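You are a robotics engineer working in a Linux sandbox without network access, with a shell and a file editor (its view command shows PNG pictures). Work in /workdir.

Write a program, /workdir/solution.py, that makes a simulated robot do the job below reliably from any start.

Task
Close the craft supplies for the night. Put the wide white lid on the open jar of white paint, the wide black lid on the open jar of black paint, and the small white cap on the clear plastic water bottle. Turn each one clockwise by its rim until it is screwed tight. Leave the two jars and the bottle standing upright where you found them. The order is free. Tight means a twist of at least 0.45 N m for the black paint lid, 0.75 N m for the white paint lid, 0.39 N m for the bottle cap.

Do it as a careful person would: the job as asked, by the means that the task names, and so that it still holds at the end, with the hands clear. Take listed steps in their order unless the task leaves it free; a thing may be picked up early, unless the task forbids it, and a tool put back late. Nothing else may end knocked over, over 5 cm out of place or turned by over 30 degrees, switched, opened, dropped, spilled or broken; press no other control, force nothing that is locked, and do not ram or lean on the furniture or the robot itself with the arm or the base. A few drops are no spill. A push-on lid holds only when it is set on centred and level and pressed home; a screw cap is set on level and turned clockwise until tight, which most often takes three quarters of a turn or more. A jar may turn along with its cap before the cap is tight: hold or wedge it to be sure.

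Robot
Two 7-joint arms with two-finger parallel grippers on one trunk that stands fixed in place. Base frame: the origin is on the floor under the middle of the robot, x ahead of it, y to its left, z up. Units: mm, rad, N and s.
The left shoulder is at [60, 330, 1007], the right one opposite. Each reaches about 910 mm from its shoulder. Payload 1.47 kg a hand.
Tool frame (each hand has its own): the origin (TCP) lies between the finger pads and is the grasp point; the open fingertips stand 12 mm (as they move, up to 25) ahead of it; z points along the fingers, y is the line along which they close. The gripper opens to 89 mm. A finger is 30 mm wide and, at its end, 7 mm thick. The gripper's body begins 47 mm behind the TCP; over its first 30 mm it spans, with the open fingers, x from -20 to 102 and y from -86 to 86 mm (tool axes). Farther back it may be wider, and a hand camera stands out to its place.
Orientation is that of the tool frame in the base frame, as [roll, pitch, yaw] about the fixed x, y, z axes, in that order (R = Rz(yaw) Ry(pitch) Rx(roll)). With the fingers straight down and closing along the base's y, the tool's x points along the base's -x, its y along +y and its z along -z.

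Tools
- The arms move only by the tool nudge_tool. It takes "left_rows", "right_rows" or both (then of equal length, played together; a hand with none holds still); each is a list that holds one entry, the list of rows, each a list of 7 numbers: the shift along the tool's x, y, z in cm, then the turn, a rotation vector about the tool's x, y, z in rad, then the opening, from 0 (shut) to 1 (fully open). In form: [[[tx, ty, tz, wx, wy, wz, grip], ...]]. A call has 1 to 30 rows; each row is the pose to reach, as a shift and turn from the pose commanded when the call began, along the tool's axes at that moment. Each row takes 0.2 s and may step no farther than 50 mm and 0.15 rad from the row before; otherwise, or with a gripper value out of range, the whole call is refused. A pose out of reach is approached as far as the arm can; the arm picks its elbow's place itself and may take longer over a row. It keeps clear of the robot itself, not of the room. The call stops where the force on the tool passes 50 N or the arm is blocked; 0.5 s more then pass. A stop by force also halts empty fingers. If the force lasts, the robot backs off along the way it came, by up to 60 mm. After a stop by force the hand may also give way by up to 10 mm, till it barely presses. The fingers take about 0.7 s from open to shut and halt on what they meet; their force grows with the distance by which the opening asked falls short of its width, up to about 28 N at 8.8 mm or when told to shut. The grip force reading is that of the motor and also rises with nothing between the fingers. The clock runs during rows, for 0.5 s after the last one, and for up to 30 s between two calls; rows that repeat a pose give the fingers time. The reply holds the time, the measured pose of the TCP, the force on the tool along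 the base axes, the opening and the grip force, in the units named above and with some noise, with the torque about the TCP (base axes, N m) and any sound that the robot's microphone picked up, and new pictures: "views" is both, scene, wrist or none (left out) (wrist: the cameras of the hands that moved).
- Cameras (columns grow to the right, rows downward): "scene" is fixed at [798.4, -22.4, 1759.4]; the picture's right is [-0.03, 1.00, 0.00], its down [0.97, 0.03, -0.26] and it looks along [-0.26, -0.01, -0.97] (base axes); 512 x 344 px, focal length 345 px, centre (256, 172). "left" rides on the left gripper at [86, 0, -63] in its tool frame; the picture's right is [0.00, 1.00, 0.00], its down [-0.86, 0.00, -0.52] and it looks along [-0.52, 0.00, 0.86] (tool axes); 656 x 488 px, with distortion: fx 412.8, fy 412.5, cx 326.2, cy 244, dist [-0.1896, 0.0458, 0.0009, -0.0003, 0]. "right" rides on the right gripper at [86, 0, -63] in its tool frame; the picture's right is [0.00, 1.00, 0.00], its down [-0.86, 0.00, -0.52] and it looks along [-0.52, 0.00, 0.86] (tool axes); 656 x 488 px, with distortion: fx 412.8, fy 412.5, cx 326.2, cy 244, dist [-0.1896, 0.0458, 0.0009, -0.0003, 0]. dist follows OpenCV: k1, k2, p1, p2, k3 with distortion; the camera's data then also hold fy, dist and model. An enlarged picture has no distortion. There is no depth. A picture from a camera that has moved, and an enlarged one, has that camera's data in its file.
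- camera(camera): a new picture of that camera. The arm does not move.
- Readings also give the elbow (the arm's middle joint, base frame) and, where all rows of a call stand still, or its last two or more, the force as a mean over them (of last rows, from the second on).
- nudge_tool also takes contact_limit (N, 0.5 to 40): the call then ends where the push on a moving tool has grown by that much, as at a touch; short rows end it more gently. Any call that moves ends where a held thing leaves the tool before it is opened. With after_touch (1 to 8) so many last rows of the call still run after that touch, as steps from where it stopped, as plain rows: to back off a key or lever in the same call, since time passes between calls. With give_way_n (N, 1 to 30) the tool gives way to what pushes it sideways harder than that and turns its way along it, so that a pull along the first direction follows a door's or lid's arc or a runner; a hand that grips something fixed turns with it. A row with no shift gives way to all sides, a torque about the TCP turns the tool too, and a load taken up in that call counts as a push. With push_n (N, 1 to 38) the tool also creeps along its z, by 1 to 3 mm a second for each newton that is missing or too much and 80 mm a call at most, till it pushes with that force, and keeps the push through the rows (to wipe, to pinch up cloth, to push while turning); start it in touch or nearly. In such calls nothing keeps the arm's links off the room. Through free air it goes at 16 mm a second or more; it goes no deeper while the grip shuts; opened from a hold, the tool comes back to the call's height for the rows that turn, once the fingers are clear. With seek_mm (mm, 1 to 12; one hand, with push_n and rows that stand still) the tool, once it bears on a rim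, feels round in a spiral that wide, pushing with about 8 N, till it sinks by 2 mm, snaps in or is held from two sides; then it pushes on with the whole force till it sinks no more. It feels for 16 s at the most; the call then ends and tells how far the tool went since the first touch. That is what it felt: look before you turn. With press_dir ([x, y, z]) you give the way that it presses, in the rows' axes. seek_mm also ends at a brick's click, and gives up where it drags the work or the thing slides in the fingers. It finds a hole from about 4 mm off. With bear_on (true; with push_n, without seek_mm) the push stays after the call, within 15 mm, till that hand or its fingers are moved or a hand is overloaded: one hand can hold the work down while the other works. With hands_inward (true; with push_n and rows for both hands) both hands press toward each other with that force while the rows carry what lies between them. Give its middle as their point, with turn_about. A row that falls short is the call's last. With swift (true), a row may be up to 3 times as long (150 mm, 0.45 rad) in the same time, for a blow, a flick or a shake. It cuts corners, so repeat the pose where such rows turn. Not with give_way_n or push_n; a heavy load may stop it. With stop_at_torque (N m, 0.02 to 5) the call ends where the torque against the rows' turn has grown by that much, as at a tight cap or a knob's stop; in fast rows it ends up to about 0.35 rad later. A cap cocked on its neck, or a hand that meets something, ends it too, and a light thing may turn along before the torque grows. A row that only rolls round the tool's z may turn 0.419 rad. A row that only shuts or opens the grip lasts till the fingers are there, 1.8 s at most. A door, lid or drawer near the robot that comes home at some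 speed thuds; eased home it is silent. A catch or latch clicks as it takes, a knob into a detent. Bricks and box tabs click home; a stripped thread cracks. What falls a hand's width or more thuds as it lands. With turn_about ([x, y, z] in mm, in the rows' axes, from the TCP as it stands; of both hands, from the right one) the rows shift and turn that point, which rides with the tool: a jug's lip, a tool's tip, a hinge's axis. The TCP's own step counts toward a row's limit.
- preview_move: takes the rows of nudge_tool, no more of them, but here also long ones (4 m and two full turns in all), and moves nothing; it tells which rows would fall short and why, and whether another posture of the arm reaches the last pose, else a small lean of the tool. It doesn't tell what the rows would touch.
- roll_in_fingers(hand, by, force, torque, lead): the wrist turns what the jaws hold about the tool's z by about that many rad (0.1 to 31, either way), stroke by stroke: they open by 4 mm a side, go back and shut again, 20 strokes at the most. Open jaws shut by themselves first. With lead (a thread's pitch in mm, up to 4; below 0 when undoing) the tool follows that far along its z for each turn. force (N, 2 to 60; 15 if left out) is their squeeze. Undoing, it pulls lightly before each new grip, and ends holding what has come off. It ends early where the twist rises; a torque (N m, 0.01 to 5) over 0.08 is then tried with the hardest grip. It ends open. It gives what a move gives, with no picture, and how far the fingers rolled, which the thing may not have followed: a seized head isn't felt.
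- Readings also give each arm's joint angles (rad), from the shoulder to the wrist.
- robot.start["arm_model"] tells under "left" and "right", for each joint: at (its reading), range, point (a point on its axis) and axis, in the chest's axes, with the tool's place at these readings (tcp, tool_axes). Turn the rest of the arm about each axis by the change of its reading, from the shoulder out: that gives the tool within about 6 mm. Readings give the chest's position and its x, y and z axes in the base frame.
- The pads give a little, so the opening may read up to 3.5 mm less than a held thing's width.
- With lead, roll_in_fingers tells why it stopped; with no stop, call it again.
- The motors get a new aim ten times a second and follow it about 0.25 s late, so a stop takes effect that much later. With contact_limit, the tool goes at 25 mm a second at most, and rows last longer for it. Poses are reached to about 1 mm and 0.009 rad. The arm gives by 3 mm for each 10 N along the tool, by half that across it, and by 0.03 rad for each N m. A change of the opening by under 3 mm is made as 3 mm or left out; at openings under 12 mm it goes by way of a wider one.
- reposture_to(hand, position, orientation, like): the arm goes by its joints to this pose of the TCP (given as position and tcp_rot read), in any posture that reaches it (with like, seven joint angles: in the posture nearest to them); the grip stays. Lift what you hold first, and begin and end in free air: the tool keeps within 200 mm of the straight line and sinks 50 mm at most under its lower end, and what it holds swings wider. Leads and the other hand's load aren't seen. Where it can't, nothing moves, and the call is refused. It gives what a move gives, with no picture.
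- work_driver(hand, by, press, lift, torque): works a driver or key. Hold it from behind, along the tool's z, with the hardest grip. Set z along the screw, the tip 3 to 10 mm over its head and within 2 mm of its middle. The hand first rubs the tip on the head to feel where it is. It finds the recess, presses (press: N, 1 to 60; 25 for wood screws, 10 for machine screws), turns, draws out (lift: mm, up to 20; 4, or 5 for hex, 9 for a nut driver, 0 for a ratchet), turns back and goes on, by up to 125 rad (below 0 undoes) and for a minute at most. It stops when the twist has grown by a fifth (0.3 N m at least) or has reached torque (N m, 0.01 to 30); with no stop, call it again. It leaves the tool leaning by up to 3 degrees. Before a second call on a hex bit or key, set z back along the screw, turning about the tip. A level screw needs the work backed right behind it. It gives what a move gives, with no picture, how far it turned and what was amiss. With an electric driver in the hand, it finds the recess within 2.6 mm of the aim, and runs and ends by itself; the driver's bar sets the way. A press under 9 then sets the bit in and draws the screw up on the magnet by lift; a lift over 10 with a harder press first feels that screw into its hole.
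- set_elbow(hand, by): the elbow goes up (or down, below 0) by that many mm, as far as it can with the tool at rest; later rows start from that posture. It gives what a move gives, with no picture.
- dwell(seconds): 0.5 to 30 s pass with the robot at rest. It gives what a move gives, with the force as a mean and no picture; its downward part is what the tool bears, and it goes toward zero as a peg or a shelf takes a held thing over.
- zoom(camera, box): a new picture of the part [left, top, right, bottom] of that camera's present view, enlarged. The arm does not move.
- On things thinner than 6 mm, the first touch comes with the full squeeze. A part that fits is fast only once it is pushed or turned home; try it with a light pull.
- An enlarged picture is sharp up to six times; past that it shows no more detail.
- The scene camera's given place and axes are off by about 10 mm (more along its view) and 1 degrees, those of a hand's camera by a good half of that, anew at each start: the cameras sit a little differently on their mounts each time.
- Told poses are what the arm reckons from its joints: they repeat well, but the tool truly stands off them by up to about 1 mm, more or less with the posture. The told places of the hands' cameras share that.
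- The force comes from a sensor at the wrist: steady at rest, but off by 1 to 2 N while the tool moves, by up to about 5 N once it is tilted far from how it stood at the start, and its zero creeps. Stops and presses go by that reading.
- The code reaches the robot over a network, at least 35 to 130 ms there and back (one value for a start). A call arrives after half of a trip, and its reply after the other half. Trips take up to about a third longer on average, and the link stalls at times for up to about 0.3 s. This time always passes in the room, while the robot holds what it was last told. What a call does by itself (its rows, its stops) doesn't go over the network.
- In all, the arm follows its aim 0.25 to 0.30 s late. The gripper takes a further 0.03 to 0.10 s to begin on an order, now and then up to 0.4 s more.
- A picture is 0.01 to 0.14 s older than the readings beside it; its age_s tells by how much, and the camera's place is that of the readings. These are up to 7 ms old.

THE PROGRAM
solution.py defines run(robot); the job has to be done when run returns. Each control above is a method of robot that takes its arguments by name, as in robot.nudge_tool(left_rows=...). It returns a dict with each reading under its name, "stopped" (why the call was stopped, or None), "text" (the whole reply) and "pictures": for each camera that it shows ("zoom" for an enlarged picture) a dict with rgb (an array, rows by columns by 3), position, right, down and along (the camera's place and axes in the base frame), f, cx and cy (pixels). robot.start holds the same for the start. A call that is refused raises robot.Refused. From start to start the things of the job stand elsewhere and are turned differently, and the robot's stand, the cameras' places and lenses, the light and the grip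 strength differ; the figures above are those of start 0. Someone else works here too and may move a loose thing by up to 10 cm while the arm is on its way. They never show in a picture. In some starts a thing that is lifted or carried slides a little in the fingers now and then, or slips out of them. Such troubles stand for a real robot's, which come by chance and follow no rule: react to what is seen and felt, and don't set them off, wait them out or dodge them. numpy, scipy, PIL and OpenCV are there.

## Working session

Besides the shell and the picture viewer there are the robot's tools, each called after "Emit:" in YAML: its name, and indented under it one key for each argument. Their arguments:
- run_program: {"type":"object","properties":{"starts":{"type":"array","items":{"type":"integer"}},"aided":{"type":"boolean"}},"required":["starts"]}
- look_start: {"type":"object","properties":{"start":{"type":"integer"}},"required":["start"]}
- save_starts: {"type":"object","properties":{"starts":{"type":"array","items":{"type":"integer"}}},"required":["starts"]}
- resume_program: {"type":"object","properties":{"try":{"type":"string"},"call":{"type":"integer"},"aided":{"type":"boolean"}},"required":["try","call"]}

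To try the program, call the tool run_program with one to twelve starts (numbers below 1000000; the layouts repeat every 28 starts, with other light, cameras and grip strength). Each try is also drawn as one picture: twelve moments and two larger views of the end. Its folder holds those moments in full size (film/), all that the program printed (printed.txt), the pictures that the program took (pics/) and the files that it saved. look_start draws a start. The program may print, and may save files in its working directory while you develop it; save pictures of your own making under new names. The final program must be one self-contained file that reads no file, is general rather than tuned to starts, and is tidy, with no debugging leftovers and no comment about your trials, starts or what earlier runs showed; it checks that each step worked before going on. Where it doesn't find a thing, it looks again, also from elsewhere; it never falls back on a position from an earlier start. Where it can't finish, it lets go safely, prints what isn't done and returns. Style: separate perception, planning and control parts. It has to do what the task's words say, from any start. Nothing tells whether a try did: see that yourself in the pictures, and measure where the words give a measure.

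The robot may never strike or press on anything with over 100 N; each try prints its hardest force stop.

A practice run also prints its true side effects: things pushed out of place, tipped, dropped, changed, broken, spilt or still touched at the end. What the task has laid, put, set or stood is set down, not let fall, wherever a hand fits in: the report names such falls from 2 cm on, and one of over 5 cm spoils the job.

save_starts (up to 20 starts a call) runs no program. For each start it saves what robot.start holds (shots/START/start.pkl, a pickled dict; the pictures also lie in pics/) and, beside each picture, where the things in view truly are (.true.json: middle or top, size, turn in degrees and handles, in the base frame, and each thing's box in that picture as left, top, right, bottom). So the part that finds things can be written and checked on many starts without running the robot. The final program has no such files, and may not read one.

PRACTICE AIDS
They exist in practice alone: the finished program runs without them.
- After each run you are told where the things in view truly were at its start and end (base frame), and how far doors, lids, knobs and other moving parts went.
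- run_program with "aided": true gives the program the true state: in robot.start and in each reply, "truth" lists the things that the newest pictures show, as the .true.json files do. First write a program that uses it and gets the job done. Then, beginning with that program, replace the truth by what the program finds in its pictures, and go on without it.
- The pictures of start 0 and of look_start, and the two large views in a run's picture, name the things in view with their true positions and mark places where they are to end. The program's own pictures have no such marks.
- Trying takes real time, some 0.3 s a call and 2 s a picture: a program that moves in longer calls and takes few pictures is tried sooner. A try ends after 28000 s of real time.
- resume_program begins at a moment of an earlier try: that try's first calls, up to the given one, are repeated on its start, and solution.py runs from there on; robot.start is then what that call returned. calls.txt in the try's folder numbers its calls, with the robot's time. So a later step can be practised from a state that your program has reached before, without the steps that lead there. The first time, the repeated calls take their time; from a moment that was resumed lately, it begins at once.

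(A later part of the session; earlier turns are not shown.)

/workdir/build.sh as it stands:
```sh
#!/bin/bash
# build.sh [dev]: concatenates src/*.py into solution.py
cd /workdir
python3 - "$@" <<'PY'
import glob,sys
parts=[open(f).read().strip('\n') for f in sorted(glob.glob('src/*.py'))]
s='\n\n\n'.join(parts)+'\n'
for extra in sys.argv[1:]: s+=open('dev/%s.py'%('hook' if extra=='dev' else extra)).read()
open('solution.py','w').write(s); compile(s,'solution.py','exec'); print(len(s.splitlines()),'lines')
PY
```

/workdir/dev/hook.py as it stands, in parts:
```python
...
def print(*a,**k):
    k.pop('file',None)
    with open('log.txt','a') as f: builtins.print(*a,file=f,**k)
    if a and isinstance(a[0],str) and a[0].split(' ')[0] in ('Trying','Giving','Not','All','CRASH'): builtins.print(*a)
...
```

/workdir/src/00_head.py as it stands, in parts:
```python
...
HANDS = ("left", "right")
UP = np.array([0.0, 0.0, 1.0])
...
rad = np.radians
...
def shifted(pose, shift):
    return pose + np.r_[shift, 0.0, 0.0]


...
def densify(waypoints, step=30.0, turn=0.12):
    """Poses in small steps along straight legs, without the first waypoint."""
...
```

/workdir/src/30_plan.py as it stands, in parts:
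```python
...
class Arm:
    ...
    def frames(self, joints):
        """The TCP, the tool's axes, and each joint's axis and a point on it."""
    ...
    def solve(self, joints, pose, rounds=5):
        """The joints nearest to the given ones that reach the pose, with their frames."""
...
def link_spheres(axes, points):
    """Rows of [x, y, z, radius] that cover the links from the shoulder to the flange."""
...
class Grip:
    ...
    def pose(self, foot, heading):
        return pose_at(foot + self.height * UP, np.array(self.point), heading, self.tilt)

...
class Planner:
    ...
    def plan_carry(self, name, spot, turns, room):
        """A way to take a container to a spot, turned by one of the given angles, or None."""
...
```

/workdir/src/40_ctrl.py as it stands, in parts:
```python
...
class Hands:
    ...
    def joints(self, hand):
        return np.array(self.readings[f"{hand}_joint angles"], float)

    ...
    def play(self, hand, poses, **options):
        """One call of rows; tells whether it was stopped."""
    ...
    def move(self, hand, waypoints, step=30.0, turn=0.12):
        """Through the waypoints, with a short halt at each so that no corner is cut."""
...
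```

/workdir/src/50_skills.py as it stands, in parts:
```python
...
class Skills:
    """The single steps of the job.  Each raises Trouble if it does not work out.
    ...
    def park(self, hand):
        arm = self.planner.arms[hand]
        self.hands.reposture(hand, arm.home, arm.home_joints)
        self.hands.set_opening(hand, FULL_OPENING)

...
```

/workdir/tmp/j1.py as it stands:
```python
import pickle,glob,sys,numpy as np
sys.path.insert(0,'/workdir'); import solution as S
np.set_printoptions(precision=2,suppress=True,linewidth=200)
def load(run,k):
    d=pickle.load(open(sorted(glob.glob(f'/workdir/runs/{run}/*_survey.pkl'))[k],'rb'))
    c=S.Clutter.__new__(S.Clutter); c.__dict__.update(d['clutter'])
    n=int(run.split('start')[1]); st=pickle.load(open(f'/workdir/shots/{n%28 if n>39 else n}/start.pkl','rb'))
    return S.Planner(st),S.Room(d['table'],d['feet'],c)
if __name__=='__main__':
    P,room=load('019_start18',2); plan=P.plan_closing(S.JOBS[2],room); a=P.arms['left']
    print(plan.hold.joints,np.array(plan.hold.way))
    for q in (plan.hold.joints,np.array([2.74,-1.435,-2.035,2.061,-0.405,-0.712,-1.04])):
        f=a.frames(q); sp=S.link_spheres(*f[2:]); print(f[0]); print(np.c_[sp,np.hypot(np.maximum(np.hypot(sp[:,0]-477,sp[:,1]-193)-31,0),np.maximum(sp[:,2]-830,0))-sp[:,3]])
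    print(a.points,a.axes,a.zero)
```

```bash
cd /workdir && ./build.sh && cat > tmp/d1.py <<'EOF'
import sys; sys.path.insert(0,'/workdir/tmp')
from j1 import *
import glob
for run,k,spot in (('025_start9',-2,[859.4,74.6]),('025_start13',-2,[810.3,154.3]),('025_start0',-2,[855.3,-10.6])):
    P,room=load(run,k)
    plan=P.plan_carry('bottle',np.r_[spot,room.table],S.rad([0,10,-10]),room)
    g=plan.pick; a=P.arms[g.hand]
    print(run,g.hand,np.degrees(g.heading),'home',a.home,a.home_joints); print(np.array(g.way))
    q=a.home_joints
    for p in S.densify([a.home,*g.way,g.grip.pose(room.feet['bottle'],g.heading)]):
        q,ax,pts=a.solve(q,p); print(p,q,'elbow',pts[3])
    print(a.limits)
EOF
OMP_NUM_THREADS=1 python3 tmp/d1.py
```

```text
1612 lines
025_start9 left -2.705723249792527 home [ 330.07  399.79 1076.9     0.      1.22] [-0.08 -1.01 -0.16  2.58 -0.08  1.23 -0.17]
[[440.81 -79.08 872.8   -0.05   0.17]]
[ 336.22  373.18 1065.56   -0.      1.16] [-0.06 -1.07 -0.1   2.66 -0.04  1.14 -0.12] elbow [-172.32  321.13 1192.78]
[ 342.37  346.58 1054.22   -0.01    1.11] [-0.04 -1.12 -0.04  2.75 -0.    1.06 -0.06] elbow [-181.64  323.21 1180.58]
[ 348.52  319.98 1042.88   -0.01    1.05] [-0.   -1.17  0.04  2.82  0.03  0.96  0.  ] elbow [-188.54  327.   1170.66]
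[ 354.68  293.37 1031.54   -0.01    0.99] [ 0.03 -1.19  0.12  2.89  0.07  0.86  0.07] elbow [-192.57  332.11 1164.38]
[ 360.83  266.77 1020.21   -0.01    0.93] [ 0.07 -1.19  0.22  2.95  0.11  0.75  0.15] elbow [-193.13  337.37 1163.32]
[ 366.98  240.16 1008.87   -0.02    0.87] [ 0.11 -1.16  0.32  2.99  0.15  0.62  0.24] elbow [-189.63  340.49 1168.67]
[373.13 213.56 997.53  -0.02   0.81] [ 0.13 -1.11  0.45  3.02  0.18  0.48  0.34] elbow [-181.83  338.09 1180.25]
[379.29 186.96 986.19  -0.02   0.76] [ 0.11 -1.03  0.59  3.03  0.2   0.33  0.46] elbow [-170.41  326.66 1195.32]
[385.44 160.35 974.85  -0.02   0.7 ] [ 0.05 -0.95  0.76  3.02  0.2   0.19  0.58] elbow [-157.48  304.44 1208.54]
[391.59 133.75 963.51  -0.03   0.64] [-0.07 -0.89  0.96  3.    0.2   0.07  0.71] elbow [-146.11  273.03 1214.02]
[397.74 107.14 952.17  -0.03   0.58] [-0.21 -0.88  1.18  2.95  0.2  -0.03  0.84] elbow [-138.62  237.1  1208.3 ]
[403.9   80.54 940.83  -0.03   0.52] [-0.36 -0.92  1.38  2.9   0.21 -0.1   0.95] elbow [-135.4   201.91 1191.48]
[410.05  53.94 929.49  -0.03   0.47] [-0.47 -1.    1.55  2.83  0.24 -0.14  1.05] elbow [-135.29  170.99 1165.79]
[416.2   27.33 918.15  -0.04   0.41] [-0.56 -1.1   1.67  2.75  0.27 -0.15  1.14] elbow [-136.75  145.96 1133.78]
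[422.35   0.73 906.82  -0.04   0.35] [-0.61 -1.22  1.76  2.66  0.31 -0.14  1.21] elbow [-138.25  127.12 1097.6 ]
[428.51 -25.87 895.48  -0.04   0.29] [-0.65 -1.35  1.82  2.57  0.34 -0.1   1.28] elbow [-138.38  114.06 1058.96]
[434.66 -52.48 884.14  -0.04   0.23] [-0.68 -1.48  1.85  2.46  0.38 -0.05  1.34] elbow [-135.96  106.07 1019.27]
[440.81 -79.08 872.8   -0.05   0.17] [-0.7  -1.61  1.86  2.35  0.4   0.01  1.41] elbow [-129.99  102.24  979.95]
[462.94 -80.13 868.89  -0.05   0.17] [-0.79 -1.62  1.86  2.31  0.4  -0.03  1.4 ] elbow [-110.85   87.75  978.03]
[485.08 -81.17 864.98  -0.05   0.17] [-0.87 -1.63  1.86  2.27  0.39 -0.07  1.4 ] elbow [-90.9   75.11 975.64]
[507.21 -82.22 861.08  -0.05   0.17] [-0.94 -1.64  1.86  2.21  0.39 -0.09  1.39] elbow [-70.34  64.33 972.95]
[529.34 -83.27 857.17  -0.05   0.17] [-1.02 -1.65  1.86  2.16  0.38 -0.12  1.39] elbow [-49.3   55.38 969.95]
[[-3.05  3.05]
 [-2.02  2.06]
 [-3.05  3.05]
 [-0.05  3.16]
 [-3.05  3.05]
 [-1.66  3.11]
 [-3.05  3.05]]
025_start13 left 31.80563165316125 home [ 330.07  400.19 1077.      0.      1.22] [-0.08 -1.01 -0.16  2.58 -0.08  1.23 -0.17]
[[456.86 -11.89 873.42   0.56   0.17]]
[ 337.99  374.43 1064.28    0.03    1.16] [-0.07 -1.07 -0.09  2.67 -0.04  1.13 -0.09] elbow [-172.18  317.55 1192.69]
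[ 345.92  348.68 1051.55    0.07    1.09] [-0.06 -1.13  0.    2.76 -0.    1.02  0.01] elbow [-181.22  315.12 1180.58]
[ 353.84  322.92 1038.83    0.1     1.03] [-0.04 -1.16  0.1   2.84  0.04  0.92  0.11] elbow [-187.52  313.91 1171.35]
[ 361.77  297.17 1026.11    0.14    0.96] [-0.02 -1.18  0.22  2.91  0.08  0.81  0.23] elbow [-190.46  313.   1166.73]
[ 369.69  271.41 1013.38    0.17    0.89] [-0.01 -1.16  0.36  2.95  0.11  0.69  0.37] elbow [-189.43  310.06 1167.99]
[ 377.61  245.66 1000.66    0.21    0.83] [-0.01 -1.12  0.53  2.98  0.14  0.58  0.52] elbow [-184.33  301.49 1174.39]
[385.54 219.9  987.93   0.24   0.76] [-0.05 -1.07  0.71  2.97  0.15  0.47  0.68] elbow [-176.21  284.24 1182.03]
[393.46 194.15 975.21   0.28   0.7 ] [-0.13 -1.03  0.91  2.94  0.16  0.39  0.85] elbow [-167.27  258.35 1185.14]
[401.39 168.39 962.49   0.31   0.63] [-0.24 -1.02  1.12  2.89  0.16  0.34  1.01] elbow [-159.56  227.27 1179.46]
[409.31 142.64 949.76   0.35   0.57] [-0.36 -1.05  1.31  2.82  0.16  0.33  1.15] elbow [-153.79  195.55 1164.19]
[417.24 116.88 937.04   0.38   0.5 ] [-0.47 -1.11  1.46  2.73  0.16  0.35  1.28] elbow [-149.12  166.47 1141.2 ]
[425.16  91.13 924.32   0.42   0.44] [-0.56 -1.2   1.59  2.62  0.17  0.4   1.38] elbow [-144.08  141.53 1113.31]
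[433.09  65.37 911.59   0.45   0.37] [-0.63 -1.29  1.67  2.5   0.17  0.47  1.47] elbow [-137.22  120.82 1083.25]
[441.01  39.62 898.87   0.49   0.31] [-0.7  -1.38  1.73  2.37  0.17  0.56  1.55] elbow [-127.41  103.71 1053.14]
[448.94  13.86 886.15   0.52   0.24] [-0.77 -1.48  1.77  2.22  0.16  0.66  1.61] elbow [-113.9    89.35 1024.48]
[456.86 -11.89 873.42   0.56   0.17] [-0.85 -1.56  1.79  2.06  0.15  0.77  1.67] elbow [-96.1   77.   998.13]
[481.97   3.68 868.21   0.56   0.17] [-0.9  -1.57  1.8   2.08  0.15  0.7   1.67] elbow [-82.2  69.1 994.3]
[507.08  19.25 863.     0.56   0.17] [-0.97 -1.59  1.81  2.08  0.16  0.63  1.67] elbow [-64.61  60.5  989.89]
[532.19  34.82 857.79   0.56   0.17] [-1.03 -1.6   1.81  2.08  0.16  0.56  1.66] elbow [-46.57  53.17 985.52]
[[-3.05  3.05]
 [-2.02  2.06]
 [-3.05  3.05]
 [-0.05  3.16]
 [-3.05  3.05]
 [-1.66  3.11]
 [-3.05  3.05]]
025_start0 left -8.187405676884499 home [ 330.17  399.99 1076.9     0.      1.22] [-0.08 -1.01 -0.16  2.58 -0.08  1.23 -0.17]
[[ 330.17  259.99 1076.9     0.      1.22]
 [ 443.5    34.39  888.98   -0.14    0.35]
 [ 443.5   174.39  888.98   -0.14    0.35]]
[ 330.17  371.99 1076.9     0.      1.22] [-0.06 -1.03 -0.09  2.59 -0.04  1.23 -0.11] elbow [-164.41  321.59 1202.07]
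[ 330.17  343.99 1076.9     0.      1.22] [-0.04 -1.04 -0.02  2.6  -0.    1.24 -0.05] elbow [-166.4   322.84 1199.81]
[ 330.17  315.99 1076.9     0.      1.22] [-0.01 -1.04  0.05  2.6   0.04  1.24  0.01] elbow [-166.76  324.37 1199.44]
[ 330.17  287.99 1076.9     0.      1.22] [ 0.01 -1.04  0.12  2.59  0.08  1.24  0.07] elbow [-165.49  325.73 1200.96]
[ 330.17  259.99 1076.9     0.      1.22] [ 0.03 -1.02  0.19  2.58  0.11  1.23  0.14] elbow [-162.62  326.51 1204.26]
[ 340.47  239.48 1059.82   -0.01    1.14] [ 0.05 -1.05  0.25  2.66  0.15  1.09  0.17] elbow [-168.71  328.8  1197.2 ]
[ 350.77  218.97 1042.73   -0.03    1.06] [ 0.08 -1.06  0.32  2.75  0.18  0.94  0.21] elbow [-171.65  330.9  1193.6 ]
[ 361.07  198.46 1025.65   -0.04    0.98] [ 0.1  -1.05  0.41  2.82  0.21  0.78  0.26] elbow [-170.73  331.54 1194.73]
[ 371.38  177.95 1008.57   -0.05    0.9 ] [ 0.11 -1.01  0.51  2.88  0.24  0.6   0.32] elbow [-165.04  328.53 1201.52]
[381.68 157.44 991.48  -0.06   0.83] [ 0.09 -0.94  0.63  2.92  0.26  0.4   0.4 ] elbow [-153.82  318.51 1213.49]
[391.98 136.93 974.4   -0.08   0.75] [ 0.02 -0.86  0.78  2.95  0.27  0.19  0.49] elbow [-137.39  297.59 1227.17]
[402.29 116.43 957.32  -0.09   0.67] [-0.12 -0.78  1.    2.95  0.25 -0.01  0.6 ] elbow [-118.58  263.31 1235.38]
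[412.59  95.92 940.23  -0.1    0.59] [-0.34 -0.76  1.27  2.93  0.25 -0.2   0.72] elbow [-101.99  218.54 1230.25]
[422.89  75.41 923.15  -0.12   0.51] [-0.57 -0.81  1.54  2.89  0.28 -0.35  0.83] elbow [ -90.5   171.79 1209.07]
[433.19  54.9  906.07  -0.13   0.43] [-0.73 -0.93  1.76  2.82  0.33 -0.46  0.93] elbow [ -84.36  130.31 1173.76]
[443.5   34.39 888.98  -0.14   0.35] [-0.83 -1.09  1.9   2.74  0.41 -0.52  1.03] elbow [ -82.79   98.6  1127.83]
[443.5   62.39 888.98  -0.14   0.35] [-0.87 -1.05  1.91  2.81  0.38 -0.62  1.03] elbow [ -70.9    96.51 1136.93]
[443.5   90.39 888.98  -0.14   0.35] [-0.93 -1.02  1.91  2.88  0.34 -0.72  1.03] elbow [ -55.89   92.95 1144.54]
[443.5  118.39 888.98  -0.14   0.35] [-1.   -1.    1.91  2.94  0.29 -0.83  1.04] elbow [ -36.87   87.53 1149.73]
[443.5  146.39 888.98  -0.14   0.35] [-1.09 -0.99  1.91  2.99  0.23 -0.96  1.05] elbow [ -12.95   80.46 1151.79]
[443.5  174.39 888.98  -0.14   0.35] [-1.21 -1.    1.92  3.02  0.16 -1.09  1.05] elbow [  16.82   72.62 1150.02]
[464.42 171.38 881.29  -0.14   0.35] [-1.31 -1.04  1.95  2.95  0.14 -1.11  1.07] elbow [  40.22   64.16 1139.32]
[485.35 168.37 873.59  -0.14   0.35] [-1.4  -1.07  1.97  2.87  0.12 -1.11  1.07] elbow [  61.16   58.55 1129.04]
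[506.28 165.36 865.9   -0.14   0.35] [-1.47 -1.11  2.    2.8   0.1  -1.11  1.08] elbow [  80.27   55.04 1119.14]
[527.21 162.35 858.2   -0.14   0.35] [-1.54 -1.14  2.02  2.72  0.09 -1.1   1.09] elbow [  98.78   53.17 1109.29]
[[-3.05  3.05]
 [-2.02  2.06]
 [-3.05  3.05]
 [-0.05  3.16]
 [-3.05  3.05]
 [-1.66  3.11]
 [-3.05  3.05]]
```

```bash
cd /workdir && cat dev/x2.py | head -30; cat > dev/x3.py <<'EOF'


def _run(robot):
    S=Skills(robot); H=S.hands
    np.set_printoptions(precision=2,suppress=True,linewidth=220)
    for h in HANDS: S.park(h)
    a=S.planner.arms['left']
    ways=[[np.array([440.81,-79.08,872.8,-0.05,0.17])],[np.array([456.86,-11.89,873.42,0.56,0.17])]]
    for way in ways:
        for chunk in (1,3,30):
            poses=densify([a.home,*way]); q=H.joints('left')
            print('chunk',chunk)
            for i in range(0,len(poses),chunk):
                part=poses[i:i+chunk]; t=H.readings['time_s']
                for p in part: q=a.solve(q,p)[0]
                H.play('left',part)
                print(' ',H.pose('left'),H.joints('left'),q,np.array(H.readings['left_elbow']),'dt %.1f'%(H.readings['time_s']-t))
                if np.abs(q-H.joints('left')).max()>0.1: print('     ',H.readings['text'][:300].replace('\n',' | '))
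                q=H.joints('left')
            H.move('left',[shifted(H.pose('left'),150*UP)])
            S.park('left')
EOF
./build.sh dev x3
```

```text
def _run(robot):
    S=Skills(robot); H=S.hands; out=[]
    for h in HANDS: S.park(h)
    def shot(cam,**k):
        r=H.note(robot.zoom(camera='scene',**k) if k else robot.camera(camera=cam)); out.append((list(r['pictures'].values())[0],H.joints('left'),H.joints('right')))
    def mv(h,*ps):
        try: H.move(h,[np.array(p,float) for p in ps])
        except Trouble as e: builtins.print(e)
    mv('left',[560,330,1100,-rad(45),rad(10)],[640,260,1120,-rad(90),rad(-20)])
    mv('right',[600,-60,1077,0.96,0.17],[620,-60,1040,0.96,0.17])
    shot('scene',box=[0,0,312,210]); shot('left')
    mv('right',[700,-130,1040,0.5,0.9]); shot('left')
    mv('right',[800,-250,1100,0.0,0.3]); shot('left')
    pickle.dump((robot.start,out),open('arm.pkl','wb'))
1743 lines
```

Emit:
run_program:
  starts: [9]
  aided: true

```text
start 9: the program ran to its end; ended at 104 s after 70 calls; force stops 0; side effects: none; picture: runs/026_start9/film.png
truly, at the start (base frame, mm): white paint jar middle [494.0, 275.0, 793.0], turned 177.0 degrees; black paint jar middle [609.0, 43.0, 793.0], turned 163.0 degrees; water bottle middle [859.0, 74.0, 854.0], turned 54.0 degrees; black paint lid middle [530.0, -170.0, 766.0], turned -90.0 degrees; white paint lid middle [530.0, 170.0, 766.0], turned -90.0 degrees
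truly, at the end (base frame, mm): white paint jar middle [494.0, 275.0, 793.0], turned 177.0 degrees; black paint jar middle [609.0, 43.0, 793.0], turned 163.0 degrees; water bottle middle [859.0, 74.0, 854.0], turned 54.0 degrees; black paint lid middle [530.0, -170.0, 766.0], turned -90.0 degrees; white paint lid middle [530.0, 170.0, 766.0], turned -90.0 degrees
```

```bash
cd /workdir && cut -c1-260 runs/026_start9/log.txt
```

```text
chunk 1
  [ 335.7   373.2  1064.6     0.      1.16] [-0.07 -1.07 -0.09  2.67 -0.04  1.14 -0.12] [-0.07 -1.07 -0.1   2.66 -0.04  1.14 -0.13] [-173.   319.  1191.9] dt 0.7
  [ 342.5   346.3  1053.9    -0.01    1.1 ] [-0.04 -1.12 -0.03  2.75  0.    1.05 -0.07] [-0.04 -1.13 -0.03  2.75  0.    1.06 -0.07] [-182.1  322.  1181. ] dt 0.8
  [ 348.4   320.6  1043.3    -0.01    1.05] [-0.01 -1.16  0.04  2.82  0.04  0.96 -0.  ] [-0.01 -1.17  0.04  2.82  0.04  0.96 -0.01] [-187.9  324.9 1171. ] dt 0.7
  [ 354.1   292.9  1031.6    -0.01    0.99] [ 0.03 -1.19  0.13  2.89  0.08  0.86  0.07] [ 0.03 -1.19  0.12  2.89  0.08  0.86  0.07] [-192.8  331.  1164.1] dt 0.8
  [ 361.1   266.9  1019.8    -0.02    0.92] [ 0.07 -1.19  0.22  2.95  0.12  0.74  0.14] [ 0.07 -1.19  0.22  2.95  0.12  0.75  0.14] [-193.9  337.1 1161.9] dt 0.7
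  [ 366.8   239.8  1010.     -0.02    0.87] [ 0.11 -1.16  0.33  2.99  0.15  0.62  0.24] [ 0.11 -1.17  0.33  2.99  0.16  0.62  0.24] [-190.1  340.1 1169.1] dt 0.8
  [372.8  213.6  997.1   -0.01   0.81] [ 0.12 -1.11  0.46  3.02  0.18  0.48  0.35] [ 0.13 -1.11  0.45  3.02  0.18  0.48  0.34] [-181.9  336.8 1179.9] dt 0.8
  [380.2  187.6  986.3   -0.03   0.75] [ 0.12 -1.03  0.58  3.04  0.2   0.32  0.45] [ 0.11 -1.03  0.59  3.03  0.2   0.33  0.45] [-170.   327.9 1196. ] dt 0.8
  [385.1  159.4  975.1   -0.02   0.7 ] [ 0.04 -0.95  0.77  3.02  0.2   0.2   0.58] [ 0.05 -0.95  0.76  3.02  0.2   0.19  0.58] [-157.8  303.  1207.9] dt 0.8
  [391.7  134.1  963.7   -0.03   0.64] [ 0.2  -0.71  0.41  2.9  -1.16  0.23  1.67] [-0.07 -0.89  0.96  3.    0.2   0.06  0.71] [ -95.1  340.  1261. ] dt 1.9
      time_s: 17.9 | left_position: [391.7, 134.1, 963.7] | left_tcp_rot: [3.131, -0.934, -0.018] | left_ft_force: [-1.4, -0.8, 1.1] | left_wrist_torque: [0.04, -0.01, 0.06] | left_width: 88.9 | left_grip_force: 0.0 | left_joint angles: [0.202, -0.707, 0.412, 
  [397.1  106.4  951.4   -0.04   0.58] [-0.01 -0.65  0.68  2.81 -1.38  0.19  2.  ] [-0.   -0.65  0.68  2.82 -1.36  0.19  1.98] [ -85.   295.9 1264.9] dt 0.9
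  [404.8   81.8  940.8   -0.03   0.52] [-0.13 -0.58  0.88  2.72 -1.56  0.26  2.27] [-0.15 -0.6   0.91  2.73 -1.54  0.24  2.27] [ -66.1  273.1 1271.2] dt 0.8
  [409.5   52.9  930.3   -0.03   0.46] [-0.2  -0.46  1.07  2.65 -1.66  0.43  2.44] [-0.22 -0.47  1.08  2.65 -1.66  0.41  2.45] [ -37.   262.9 1280. ] dt 0.7
  [416.6   27.9  918.5   -0.04   0.4 ] [-0.33 -0.3   1.29  2.58 -1.75  0.63  2.55] [-0.34 -0.31  1.3   2.58 -1.74  0.63  2.54] [   7.   259.3 1291. ] dt 0.8
  [422.5    0.7  906.3   -0.04   0.35] [-0.76 -0.25  1.78  2.5  -1.77  0.77  2.61] [-0.85 -0.17  1.89  2.51 -1.8   0.84  2.6 ] [  33.9  235.1 1288. ] dt 0.9
      time_s: 22.0 | left_position: [422.5, 0.7, 906.3] | left_tcp_rot: [-3.138, -1.222, -0.044] | left_ft_force: [-1.7, -0.5, 0.6] | left_wrist_torque: [-0.03, -0.02, 0.0] | left_width: 88.9 | left_grip_force: 0.1 | left_joint angles: [-0.756, -0.253, 1.784, 
  [427.9  -26.   895.8   -0.04   0.29] [-0.9  -0.46  1.96  2.41 -1.71  0.71  2.7 ] [-0.91 -0.45  1.96  2.41 -1.73  0.71  2.7 ] [   7.   183.9 1260.9] dt 0.8
  [435.9  -52.2  884.    -0.05   0.23] [-0.99 -0.61  2.05  2.31 -1.68  0.69  2.76] [-0.99 -0.61  2.06  2.32 -1.68  0.7   2.76] [  -5.   147.  1232.1] dt 0.7
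  [439.5  -79.5  872.6   -0.05   0.17] [-1.04 -0.74  2.12  2.22 -1.64  0.7   2.8 ] [-1.05 -0.74  2.13  2.22 -1.63  0.71  2.79] [ -11.1  120.2 1205.1] dt 0.9
chunk 3
  [ 348.3   319.7  1043.4    -0.01    1.04] [-0.   -1.17  0.04  2.82  0.04  0.96 -0.  ] [-0.   -1.17  0.04  2.82  0.04  0.96 -0.  ] [-189.   326.9 1170. ] dt 1.3
  [ 367.2   240.2  1009.3    -0.01    0.87] [ 0.11 -1.16  0.33  2.99  0.15  0.62  0.25] [ 0.11 -1.16  0.33  2.99  0.15  0.62  0.24] [-188.9  339.9 1170.1] dt 1.2
  [385.   160.2  974.7   -0.03   0.69] [ 0.05 -0.95  0.76  3.03  0.2   0.18  0.59] [ 0.05 -0.95  0.76  3.02  0.2   0.19  0.58] [-158.   305.1 1208. ] dt 1.2
  [404.3   79.9  940.4   -0.03   0.52] [-0.36 -0.93  1.32  2.9  -0.04 -0.11  1.15] [-0.36 -0.92  1.38  2.9   0.21 -0.11  0.95] [-134.9  201.  1192. ] dt 1.6
      time_s: 36.2 | left_position: [404.3, 79.9, 940.4] | left_tcp_rot: [-3.133, -1.052, -0.042] | left_ft_force: [-1.6, -0.7, 0.6] | left_wrist_torque: [0.01, -0.07, 0.02] | left_width: 88.9 | left_grip_force: 0.0 | left_joint angles: [-0.365, -0.934, 1.325,
  [421.8    1.8  907.6   -0.04   0.35] [-0.01  0.1   1.09  2.53 -1.87  1.06  2.54] [-0.61 -1.23  1.71  2.67  0.07 -0.14  1.41] [ 112.9  284.  1296.1] dt 3.7
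      time_s: 39.9 | left_position: [421.8, 1.8, 907.6] | left_tcp_rot: [3.122, -1.223, -0.023] | left_ft_force: [-1.6, -0.5, 0.6] | left_wrist_torque: [-0.03, -0.02, 0.0] | left_width: 88.9 | left_grip_force: 0.1 | left_joint angles: [-0.012, 0.096, 1.089, 2.
  [441.1  -79.5  872.5   -0.05   0.17] [ 0.35  0.63  0.89  2.27 -2.13  1.59  2.54] [ 0.32  0.65  0.92  2.28 -2.14  1.62  2.53] [ 233.8  224.1 1223.9] dt 1.2
chunk 30
  [438.3  -81.9  875.4   -0.05   0.17] [ 0.41  0.59  0.83  2.27 -2.09  1.56  2.56] [-0.7  -1.62  1.86  2.35  0.41  0.01  1.4 ] [ 221.1  218.  1231.1] dt 4.9
      time_s: 52.4 | left_position: [438.3, -81.9, 875.4] | left_tcp_rot: [3.102, -1.401, -0.012] | left_ft_force: [-1.7, -0.8, 0.7] | left_wrist_torque: [-0.04, 0.04, 0.05] | left_width: 88.9 | left_grip_force: 0.0 | left_joint angles: [0.41, 0.59, 0.827, 2.2
chunk 1
  [ 337.1   372.8  1064.2     0.04    1.15] [-0.08 -1.08 -0.08  2.68 -0.04  1.13 -0.08] [-0.08 -1.07 -0.08  2.67 -0.04  1.13 -0.09] [-174.1  315.9 1190.9] dt 1.5
  [ 346.6   348.7  1050.9     0.07    1.09] [-0.07 -1.12  0.    2.76 -0.    1.02  0.  ] [-0.07 -1.13  0.    2.76 -0.    1.02  0.01] [-179.9  314.1 1182. ] dt 0.9
  [ 354.    322.8  1039.7     0.11    1.02] [-0.05 -1.16  0.11  2.84  0.04  0.92  0.11] [-0.05 -1.16  0.1   2.84  0.04  0.92  0.11] [-188.1  312.9 1171. ] dt 0.7
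  [ 361.2   296.6  1025.5     0.15    0.96] [-0.02 -1.18  0.23  2.91  0.08  0.81  0.24] [-0.02 -1.18  0.22  2.91  0.08  0.81  0.23] [-191.1  311.9 1166.1] dt 0.8
  [ 369.7   271.2  1013.8     0.17    0.9 ] [-0.01 -1.16  0.36  2.95  0.11  0.7   0.36] [-0.01 -1.17  0.37  2.95  0.11  0.69  0.37] [-188.9  310.  1168.8] dt 0.7
  [378.2  245.5  999.9    0.21   0.83] [-0.01 -1.12  0.53  2.98  0.14  0.57  0.52] [-0.01 -1.13  0.53  2.98  0.14  0.58  0.52] [-184.1  300.9 1174.1] dt 0.8
  [385.6  219.1  988.5    0.24   0.76] [-0.05 -1.07  0.71  2.97  0.15  0.48  0.68] [-0.05 -1.07  0.71  2.97  0.15  0.47  0.68] [-176.1  284.  1181.9] dt 0.7
  [393.4  193.9  974.9    0.28   0.69] [-0.13 -1.03  0.92  2.94  0.15  0.39  0.85] [-0.13 -1.03  0.92  2.95  0.16  0.39  0.85] [-168.2  257.1 1184.2] dt 0.8
  [400.8  167.9  962.6    0.31   0.63] [-0.24 -1.03  1.12  2.9   0.16  0.33  1.01] [-0.24 -1.02  1.12  2.89  0.15  0.34  1.01] [-161.   227.9 1177.9] dt 0.8
  [409.5  142.9  950.4    0.35   0.57] [-0.36 -1.06  1.31  2.81  0.16  0.34  1.15] [-0.36 -1.06  1.31  2.82  0.16  0.33  1.15] [-154.1  194.1 1163. ] dt 0.9
  [417.2  116.8  936.7    0.38   0.5 ] [-0.47 -1.12  1.47  2.73  0.17  0.34  1.27] [-0.47 -1.12  1.47  2.73  0.17  0.35  1.28] [-150.1  165.  1139.1] dt 0.8
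  [424.8   91.1  924.5    0.42   0.43] [-0.56 -1.09  1.55  2.62 -0.11  0.4   1.59] [-0.56 -1.21  1.59  2.62  0.18  0.4   1.38] [-132.1  149.  1144.2] dt 1.2
      time_s: 69.7 | left_position: [424.8, 91.1, 924.5] | left_tcp_rot: [3.136, -1.138, 0.426] | left_ft_force: [-1.7, -0.1, 1.1] | left_wrist_torque: [-0.12, 0.01, -0.17] | left_width: 88.9 | left_grip_force: 0.0 | left_joint angles: [-0.555, -1.087, 1.546, 
  [433.7   65.7  911.4    0.46   0.37] [-0.67 -1.04  1.65  2.48 -0.36  0.5   1.86] [-0.65 -1.17  1.66  2.5  -0.1   0.47  1.67] [-107.8  132.  1152.9] dt 1.2
      time_s: 70.9 | left_position: [433.7, 65.7, 911.4] | left_tcp_rot: [-3.131, -1.204, 0.45] | left_ft_force: [-1.8, -0.4, 0.5] | left_wrist_torque: [-0.07, -0.06, -0.15] | left_width: 88.9 | left_grip_force: 0.0 | left_joint angles: [-0.665, -1.037, 1.649,
  [440.4   39.4  898.6    0.49   0.3 ] [-0.77 -1.05  1.76  2.35 -0.45  0.61  2.  ] [-0.75 -1.11  1.75  2.36 -0.34  0.59  1.92] [ -90.9  113.1 1144.9] dt 1.0
      time_s: 71.9 | left_position: [440.4, 39.4, 898.6] | left_tcp_rot: [3.14, -1.273, 0.487] | left_ft_force: [-1.6, -0.7, 0.8] | left_wrist_torque: [-0.1, 0.0, -0.11] | left_width: 88.9 | left_grip_force: 0.1 | left_joint angles: [-0.768, -1.049, 1.765, 2.3
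  [449.4   13.4  885.8    0.53   0.24] [-0.87 -1.13  1.86  2.2  -0.41  0.71  2.02] [-0.86 -1.13  1.86  2.2  -0.42  0.71  2.03] [ -77.1   90.1 1118. ] dt 0.8
  [456.6  -11.7  873.2    0.55   0.17] [-0.94 -1.23  1.92  2.05 -0.38  0.81  2.04] [-0.95 -1.22  1.92  2.04 -0.38  0.82  2.04] [ -65.    72.9 1089. ] dt 0.9
chunk 3
  [ 353.5   323.2  1037.9     0.11    1.03] [-0.05 -1.16  0.11  2.84  0.04  0.92  0.12] [-0.05 -1.16  0.1   2.84  0.04  0.92  0.11] [-187.   312.1 1172.8] dt 1.2
  [ 377.5   244.8  1000.9     0.21    0.83] [-0.01 -1.12  0.53  2.97  0.14  0.58  0.53] [-0.01 -1.13  0.53  2.98  0.14  0.58  0.52] [-185.2  300.8 1173.9] dt 1.1
  [401.8  168.5  963.6    0.31   0.63] [-0.24 -1.02  1.11  2.9   0.15  0.33  1.01] [-0.24 -1.02  1.12  2.89  0.15  0.34  1.01] [-160.2  226.9 1179. ] dt 1.2
  [424.8   90.9  924.6    0.42   0.43] [-0.56 -1.09  1.55  2.62 -0.11  0.4   1.59] [-0.56 -1.2   1.59  2.62  0.17  0.4   1.38] [-133.2  149.1 1143. ] dt 1.6
      time_s: 84.6 | left_position: [424.8, 90.9, 924.6] | left_tcp_rot: [3.128, -1.14, 0.435] | left_ft_force: [-1.4, -0.1, 0.6] | left_wrist_torque: [-0.09, -0.03, -0.13] | left_width: 88.9 | left_grip_force: 0.0 | left_joint angles: [-0.555, -1.091, 1.548, 
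  [448.9   14.2  885.9    0.52   0.24] [-0.86 -1.14  1.85  2.2  -0.4   0.71  2.01] [-0.8  -1.34  1.8   2.22 -0.08  0.66  1.79] [ -78.8   91.  1115.9] dt 1.6
      time_s: 86.2 | left_position: [448.9, 14.2, 885.9] | left_tcp_rot: [-3.105, -1.335, 0.489] | left_ft_force: [-1.8, -0.5, 1.0] | left_wrist_torque: [-0.13, 0.03, -0.17] | left_width: 88.9 | left_grip_force: 0.1 | left_joint angles: [-0.862, -1.14, 1.855, 
  [457.3  -13.3  873.5    0.56   0.17] [-0.94 -1.24  1.92  2.04 -0.36  0.81  2.04] [-0.95 -1.23  1.92  2.04 -0.37  0.82  2.04] [ -66.    72.1 1085. ] dt 0.7
chunk 30
  [457.7  -12.2  874.1    0.57   0.17] [ 1.01  0.61  0.19  1.94 -1.4   1.61  2.57] [-0.85 -1.57  1.79  2.05  0.15  0.78  1.68] [ 163.   146.1 1217.1] dt 4.7
      time_s: 97.5 | left_position: [457.7, -12.2, 874.1] | left_tcp_rot: [-3.142, -1.396, 0.566] | left_ft_force: [-1.2, -0.6, 0.4] | left_wrist_torque: [-0.1, -0.01, -0.12] | left_width: 88.9 | left_grip_force: 0.0 | left_joint angles: [1.012, 0.613, 0.192, 
END c70 t104 real 97
```

View /workdir/runs/026_start9/film.png

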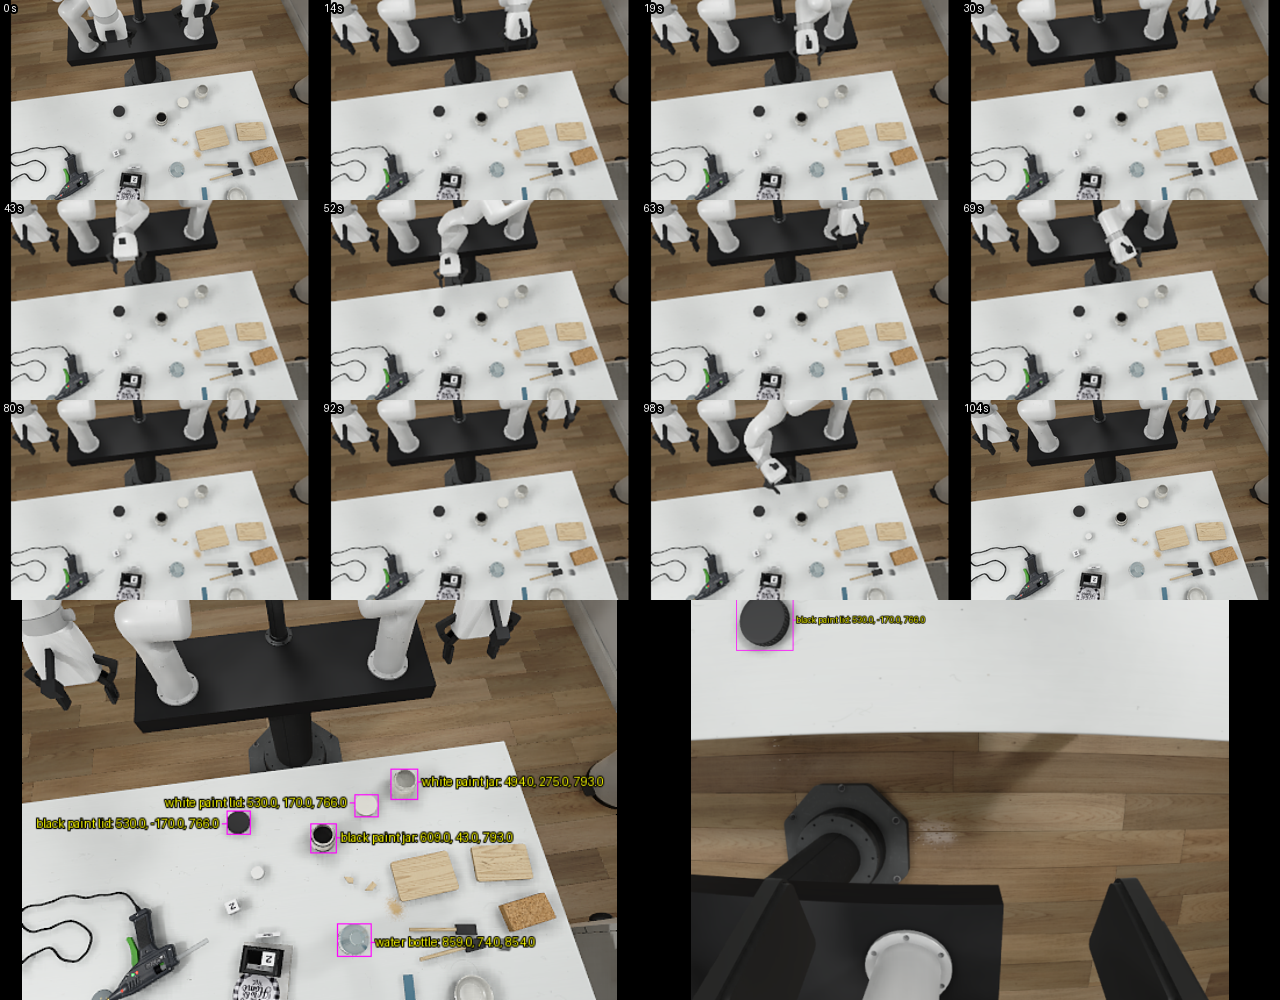

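```bash
cd /workdir && ./build.sh && cat > tmp/d2.py <<'EOF'
import sys; sys.path.insert(0,'/workdir/tmp')
from j1 import *
P,room=load('025_start9',0); a=P.arms['left']
Q={'free':[[-0.47,-1.12,1.47,2.73,0.17,0.34,1.27],[0.04,-0.95,0.77,3.02,0.2,0.2,0.58],[-0.36,-0.93,1.32,2.9,-0.04,-0.11,1.15],[-0.87,-1.13,1.86,2.2,-0.41,0.71,2.02],[-0.94,-1.23,1.92,2.05,-0.38,0.81,2.04],[-1.04,-0.74,2.12,2.22,-1.64,0.7,2.8]],
'refused':[[-0.56,-1.21,1.59,2.62,0.18,0.4,1.38],[-0.65,-1.17,1.66,2.5,-0.1,0.47,1.67],[-0.75,-1.11,1.75,2.36,-0.34,0.59,1.92],[-0.07,-0.89,0.96,3.,0.2,0.06,0.71],[-0.61,-1.23,1.71,2.67,0.07,-0.14,1.41]],
'swivelled to':[[-0.56,-1.09,1.55,2.62,-0.11,0.4,1.59],[-0.67,-1.04,1.65,2.48,-0.36,0.5,1.86],[-0.77,-1.05,1.76,2.35,-0.45,0.61,2.]]}
for k,qs in Q.items():
    print(k)
    for q in qs:
        sp=S.link_spheres(*a.frames(np.array(q))[2:])
        out=[]
        for x0 in (-60,-90,-120,-150):
            g=np.hypot(sp[:,0]-x0,sp[:,1])-sp[:,3]; out.append((round(g.min()),int(g.argmin()),round(sp[g.argmin(),2])))
        print('  ',q,out)
st=pickle.load(open('/workdir/shots/9/start.pkl','rb')); print(st.keys()); print(st['arm_model'].keys()); print(st['text'])
EOF
OMP_NUM_THREADS=1 python3 tmp/d2.py; cat tmp/dry.py
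```

```text
1612 lines
free
   [-0.47, -1.12, 1.47, 2.73, 0.17, 0.34, 1.27] [(39, 7, 1127), (36, 8, 1147), (34, 8, 1147), (42, 8, 1147)]
   [0.04, -0.95, 0.77, 3.02, 0.2, 0.2, 0.58] [(181, 6, 1186), (185, 7, 1214), (186, 8, 1242), (189, 8, 1242)]
   [-0.36, -0.93, 1.32, 2.9, -0.04, -0.11, 1.15] [(79, 8, 1201), (77, 8, 1201), (81, 8, 1201), (92, 8, 1201)]
   [-0.87, -1.13, 1.86, 2.2, -0.41, 0.71, 2.02] [(-48, 8, 1118), (-22, 8, 1118), (8, 8, 1118), (37, 8, 1118)]
   [-0.94, -1.23, 1.92, 2.05, -0.38, 0.81, 2.04] [(-45, 8, 1085), (-19, 8, 1085), (11, 8, 1085), (41, 8, 1085)]
   [-1.04, -0.74, 2.12, 2.22, -1.64, 0.7, 2.8] [(25, 8, 1210), (52, 8, 1210), (81, 8, 1210), (104, 9, 1190)]
refused
   [-0.56, -1.21, 1.59, 2.62, 0.18, 0.4, 1.38] [(10, 7, 1094), (8, 8, 1112), (6, 8, 1112), (17, 8, 1112)]
   [-0.65, -1.17, 1.66, 2.5, -0.1, 0.47, 1.67] [(-6, 7, 1098), (-12, 8, 1118), (-4, 8, 1118), (16, 8, 1118)]
   [-0.75, -1.11, 1.75, 2.36, -0.34, 0.59, 1.92] [(-25, 8, 1130), (-23, 8, 1130), (-2, 8, 1130), (25, 8, 1130)]
   [-0.07, -0.89, 0.96, 3.0, 0.2, 0.06, 0.71] [(152, 7, 1207), (151, 8, 1238), (153, 8, 1238), (158, 8, 1238)]
   [-0.61, -1.23, 1.71, 2.67, 0.07, -0.14, 1.41] [(7, 7, 1069), (-3, 8, 1089), (0, 8, 1089), (16, 8, 1089)]
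swivelled to
   [-0.56, -1.09, 1.55, 2.62, -0.11, 0.4, 1.59] [(20, 7, 1128), (15, 8, 1150), (19, 8, 1150), (33, 8, 1150)]
   [-0.67, -1.04, 1.65, 2.48, -0.36, 0.5, 1.86] [(-3, 8, 1157), (-2, 8, 1157), (12, 8, 1157), (35, 8, 1157)]
   [-0.77, -1.05, 1.76, 2.35, -0.45, 0.61, 2.0] [(-25, 8, 1148), (-15, 8, 1148), (9, 8, 1148), (36, 8, 1148)]
dict_keys(['stopped', 'text', 'time_s', 'left_position', 'left_tcp_rot', 'left_ft_force', 'left_wrist_torque', 'left_width', 'left_grip_force', 'left_joint angles', 'left_elbow', 'right_position', 'right_tcp_rot', 'right_ft_force', 'right_wrist_torque', 'right_width', 'right_grip_force', 'right_joint angles', 'right_elbow', 'chest position', 'chest axes', 'pictures', 'arm_model'])
dict_keys(['left', 'right'])
time_s: 0.0
left_position: [333.1, 204.4, 1137.0]
left_tcp_rot: [3.141, -0.002, 3.141]
left_ft_force: [0.0, 0.0, 0.0]
left_wrist_torque: [0.0, 0.0, 0.0]
left_width: 88.9
left_grip_force: 0.0
left_joint angles: [1.047, -0.63, -0.389, 2.054, -0.225, 1.679, -2.436]
left_elbow: [11.1, 454.9, 1272.0]
right_position: [378.7, -100.1, 1115.0]
right_tcp_rot: [-3.141, 0.0, 3.142]
right_ft_force: [0.0, 0.0, 0.0]
right_wrist_torque: [0.0, 0.0, 0.0]
right_width: 88.9
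right_grip_force: 0.1
right_joint angles: [0.916, -0.286, -0.241, 1.902, -0.068, 1.517, -2.452]
right_elbow: [48.9, -365.0, 1301.8]
chest position: [-0.0, -0.2, 1006.9]
chest axes: [[1.0, -0.0002, 0.0], [0.0002, 1.0, 0.0], [0.0, 0.0, 1.0]]
import pickle,glob,sys,time,re,numpy as np
sys.path.insert(0,'/workdir'); import solution as S
from multiprocessing import Pool
class R:
    Refused=KeyError
def dry(n):
    f=sorted(glob.glob(f'/workdir/runs/01[569]_start{n}/01_survey.pkl'))[-1]; d=pickle.load(open(f,'rb'))
    c=S.Clutter.__new__(S.Clutter); c.__dict__.update(d['clutter']); r=R(); r.start=pickle.load(open(f'/workdir/shots/{n}/start.pkl','rb'))
    W=S.Work(r); W.room=S.Room(d['table'],d['feet'],c); out=[]; D=np.degrees
    for _ in range(14):
        t=time.time(); ch=W.choose(); t=time.time()-t
        if not ch: break
        p=ch; name=(p.hold if isinstance(p,S.Closing) else p.pick).name; tag=(' T%d'%c.tallest if c.tallest<50 else '')+(' %.0fs'%t if t>5 else '')
        if isinstance(p,S.Closing):
            W.tight.add(name); W.skills.closed.add(name); W.room=W.room.without(S.LID_OF[name]); out.append('%s:%s%.0f/%.0f'%(name[:3],p.hold.hand[0],D(p.hold.heading),D(p.stroke[0]-p.stroke[1]))+tag)
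        else:
            W.places.setdefault(name,W.room.feet[name]); g=p.pick.grip; e=g.foot(p.way[-1]); W.turns[name]+=p.way[-1][3]-p.pick.heading; W.room=W.room.moved(name,np.r_[e[:2],W.room.table]); L=e[2]-W.room.table
            out.append('>%s%.0f'%(p.pick.hand[0],D(g.tilt))+(' L%.0f'%L if L>13 else '')+tag)
    return '%2d '%n+' | '.join(out)+('  UNDONE %s'%W.left_undone() if W.left_undone() else '')
if __name__=='__main__':
    for l in Pool(2).imap(dry,[int(a) for a in sys.argv[1:]] or range(28)): print(l,flush=True)
```

```bash
cd /workdir && cat > tmp/d3.py <<'EOF'
import sys; sys.path.insert(0,'/workdir/tmp')
from j1 import *
P,room=load('025_start9',0); a=P.arms['left']
Q={'free':[[-0.47,-1.12,1.47,2.73,0.17,0.34,1.27],[0.04,-0.95,0.77,3.02,0.2,0.2,0.58],[0.12,-1.03,0.58,3.04,0.2,0.32,0.45],[-0.13,-1.03,0.92,2.94,0.15,0.39,0.85],[-0.01,-0.65,0.68,2.81,-1.38,0.19,2.],[-0.13,-0.58,0.88,2.72,-1.56,0.26,2.27]],
'refused':[[-0.07,-0.89,0.96,3.,0.2,0.06,0.71],[-0.21,-0.88,1.18,2.95,0.2,-0.03,0.84],[-0.36,-0.92,1.38,2.9,0.21,-0.11,0.95]],
'swivelled to':[[0.2,-0.71,0.41,2.9,-1.16,0.23,1.67],[-0.36,-0.93,1.32,2.9,-0.04,-0.11,1.15]]}
for k,qs in Q.items():
    print(k)
    for q in qs:
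        tcp,tool,axes,pts=a.frames(np.array(q)); sp=S.link_spheres(axes,pts)
        idx=[0,1,2,3,4,5,12,13,14]
        g=np.linalg.norm(sp[idx,:3]-a.shoulder,axis=1)-sp[idx,3]
        gc=np.hypot(np.hypot(*(sp[idx,:2]-a.shoulder[:2]).T),np.maximum(sp[idx,2]-a.shoulder[2],0))-sp[idx,3]
        arms=(tcp-pts)/300; J=np.hstack([np.cross(axes,arms),axes])
        print('  ',q,'shoulder gap',g.round(),'col',gc.min().round(),'sv',np.linalg.svd(J)[1][-2:])
EOF
OMP_NUM_THREADS=1 python3 tmp/d3.py
```

```text
free
   [-0.47, -1.12, 1.47, 2.73, 0.17, 0.34, 1.27] shoulder gap [215. 211. 210. 203. 193. 196. 290. 288. 244.] col 193.0 sv [0.48 0.46]
   [0.04, -0.95, 0.77, 3.02, 0.2, 0.2, 0.58] shoulder gap [130. 125. 126. 123. 122. 134. 203. 200. 158.] col 122.0 sv [0.38 0.32]
   [0.12, -1.03, 0.58, 3.04, 0.2, 0.32, 0.45] shoulder gap [125. 119. 120. 118. 117. 130. 198. 197. 152.] col 117.0 sv [0.39 0.34]
   [-0.13, -1.03, 0.92, 2.94, 0.15, 0.39, 0.85] shoulder gap [153. 149. 151. 148. 144. 152. 228. 228. 182.] col 144.0 sv [0.45 0.37]
   [-0.01, -0.65, 0.68, 2.81, -1.38, 0.19, 2.0] shoulder gap [167. 203. 245. 245. 224. 198. 220. 212. 195.] col 167.0 sv [0.4  0.13]
   [-0.13, -0.58, 0.88, 2.72, -1.56, 0.26, 2.27] shoulder gap [193. 230. 272. 271. 247. 218. 236. 227. 216.] col 193.0 sv [0.37 0.15]
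refused
   [-0.07, -0.89, 0.96, 3.0, 0.2, 0.06, 0.71] shoulder gap [136. 131. 132. 128. 127. 138. 208. 202. 163.] col 127.0 sv [0.37 0.3 ]
   [-0.21, -0.88, 1.18, 2.95, 0.2, -0.03, 0.84] shoulder gap [151. 146. 146. 142. 139. 149. 221. 214. 177.] col 139.0 sv [0.38 0.3 ]
   [-0.36, -0.92, 1.38, 2.9, 0.21, -0.11, 0.95] shoulder gap [166. 160. 159. 155. 150. 159. 234. 225. 191.] col 150.0 sv [0.38 0.31]
swivelled to
   [0.2, -0.71, 0.41, 2.9, -1.16, 0.23, 1.67] shoulder gap [142. 176. 216. 217. 199. 178. 208. 202. 176.] col 142.0 sv [0.4  0.15]
   [-0.36, -0.93, 1.32, 2.9, -0.04, -0.11, 1.15] shoulder gap [161. 164. 173. 170. 162. 163. 235. 226. 191.] col 161.0 sv [0.41 0.31]
```

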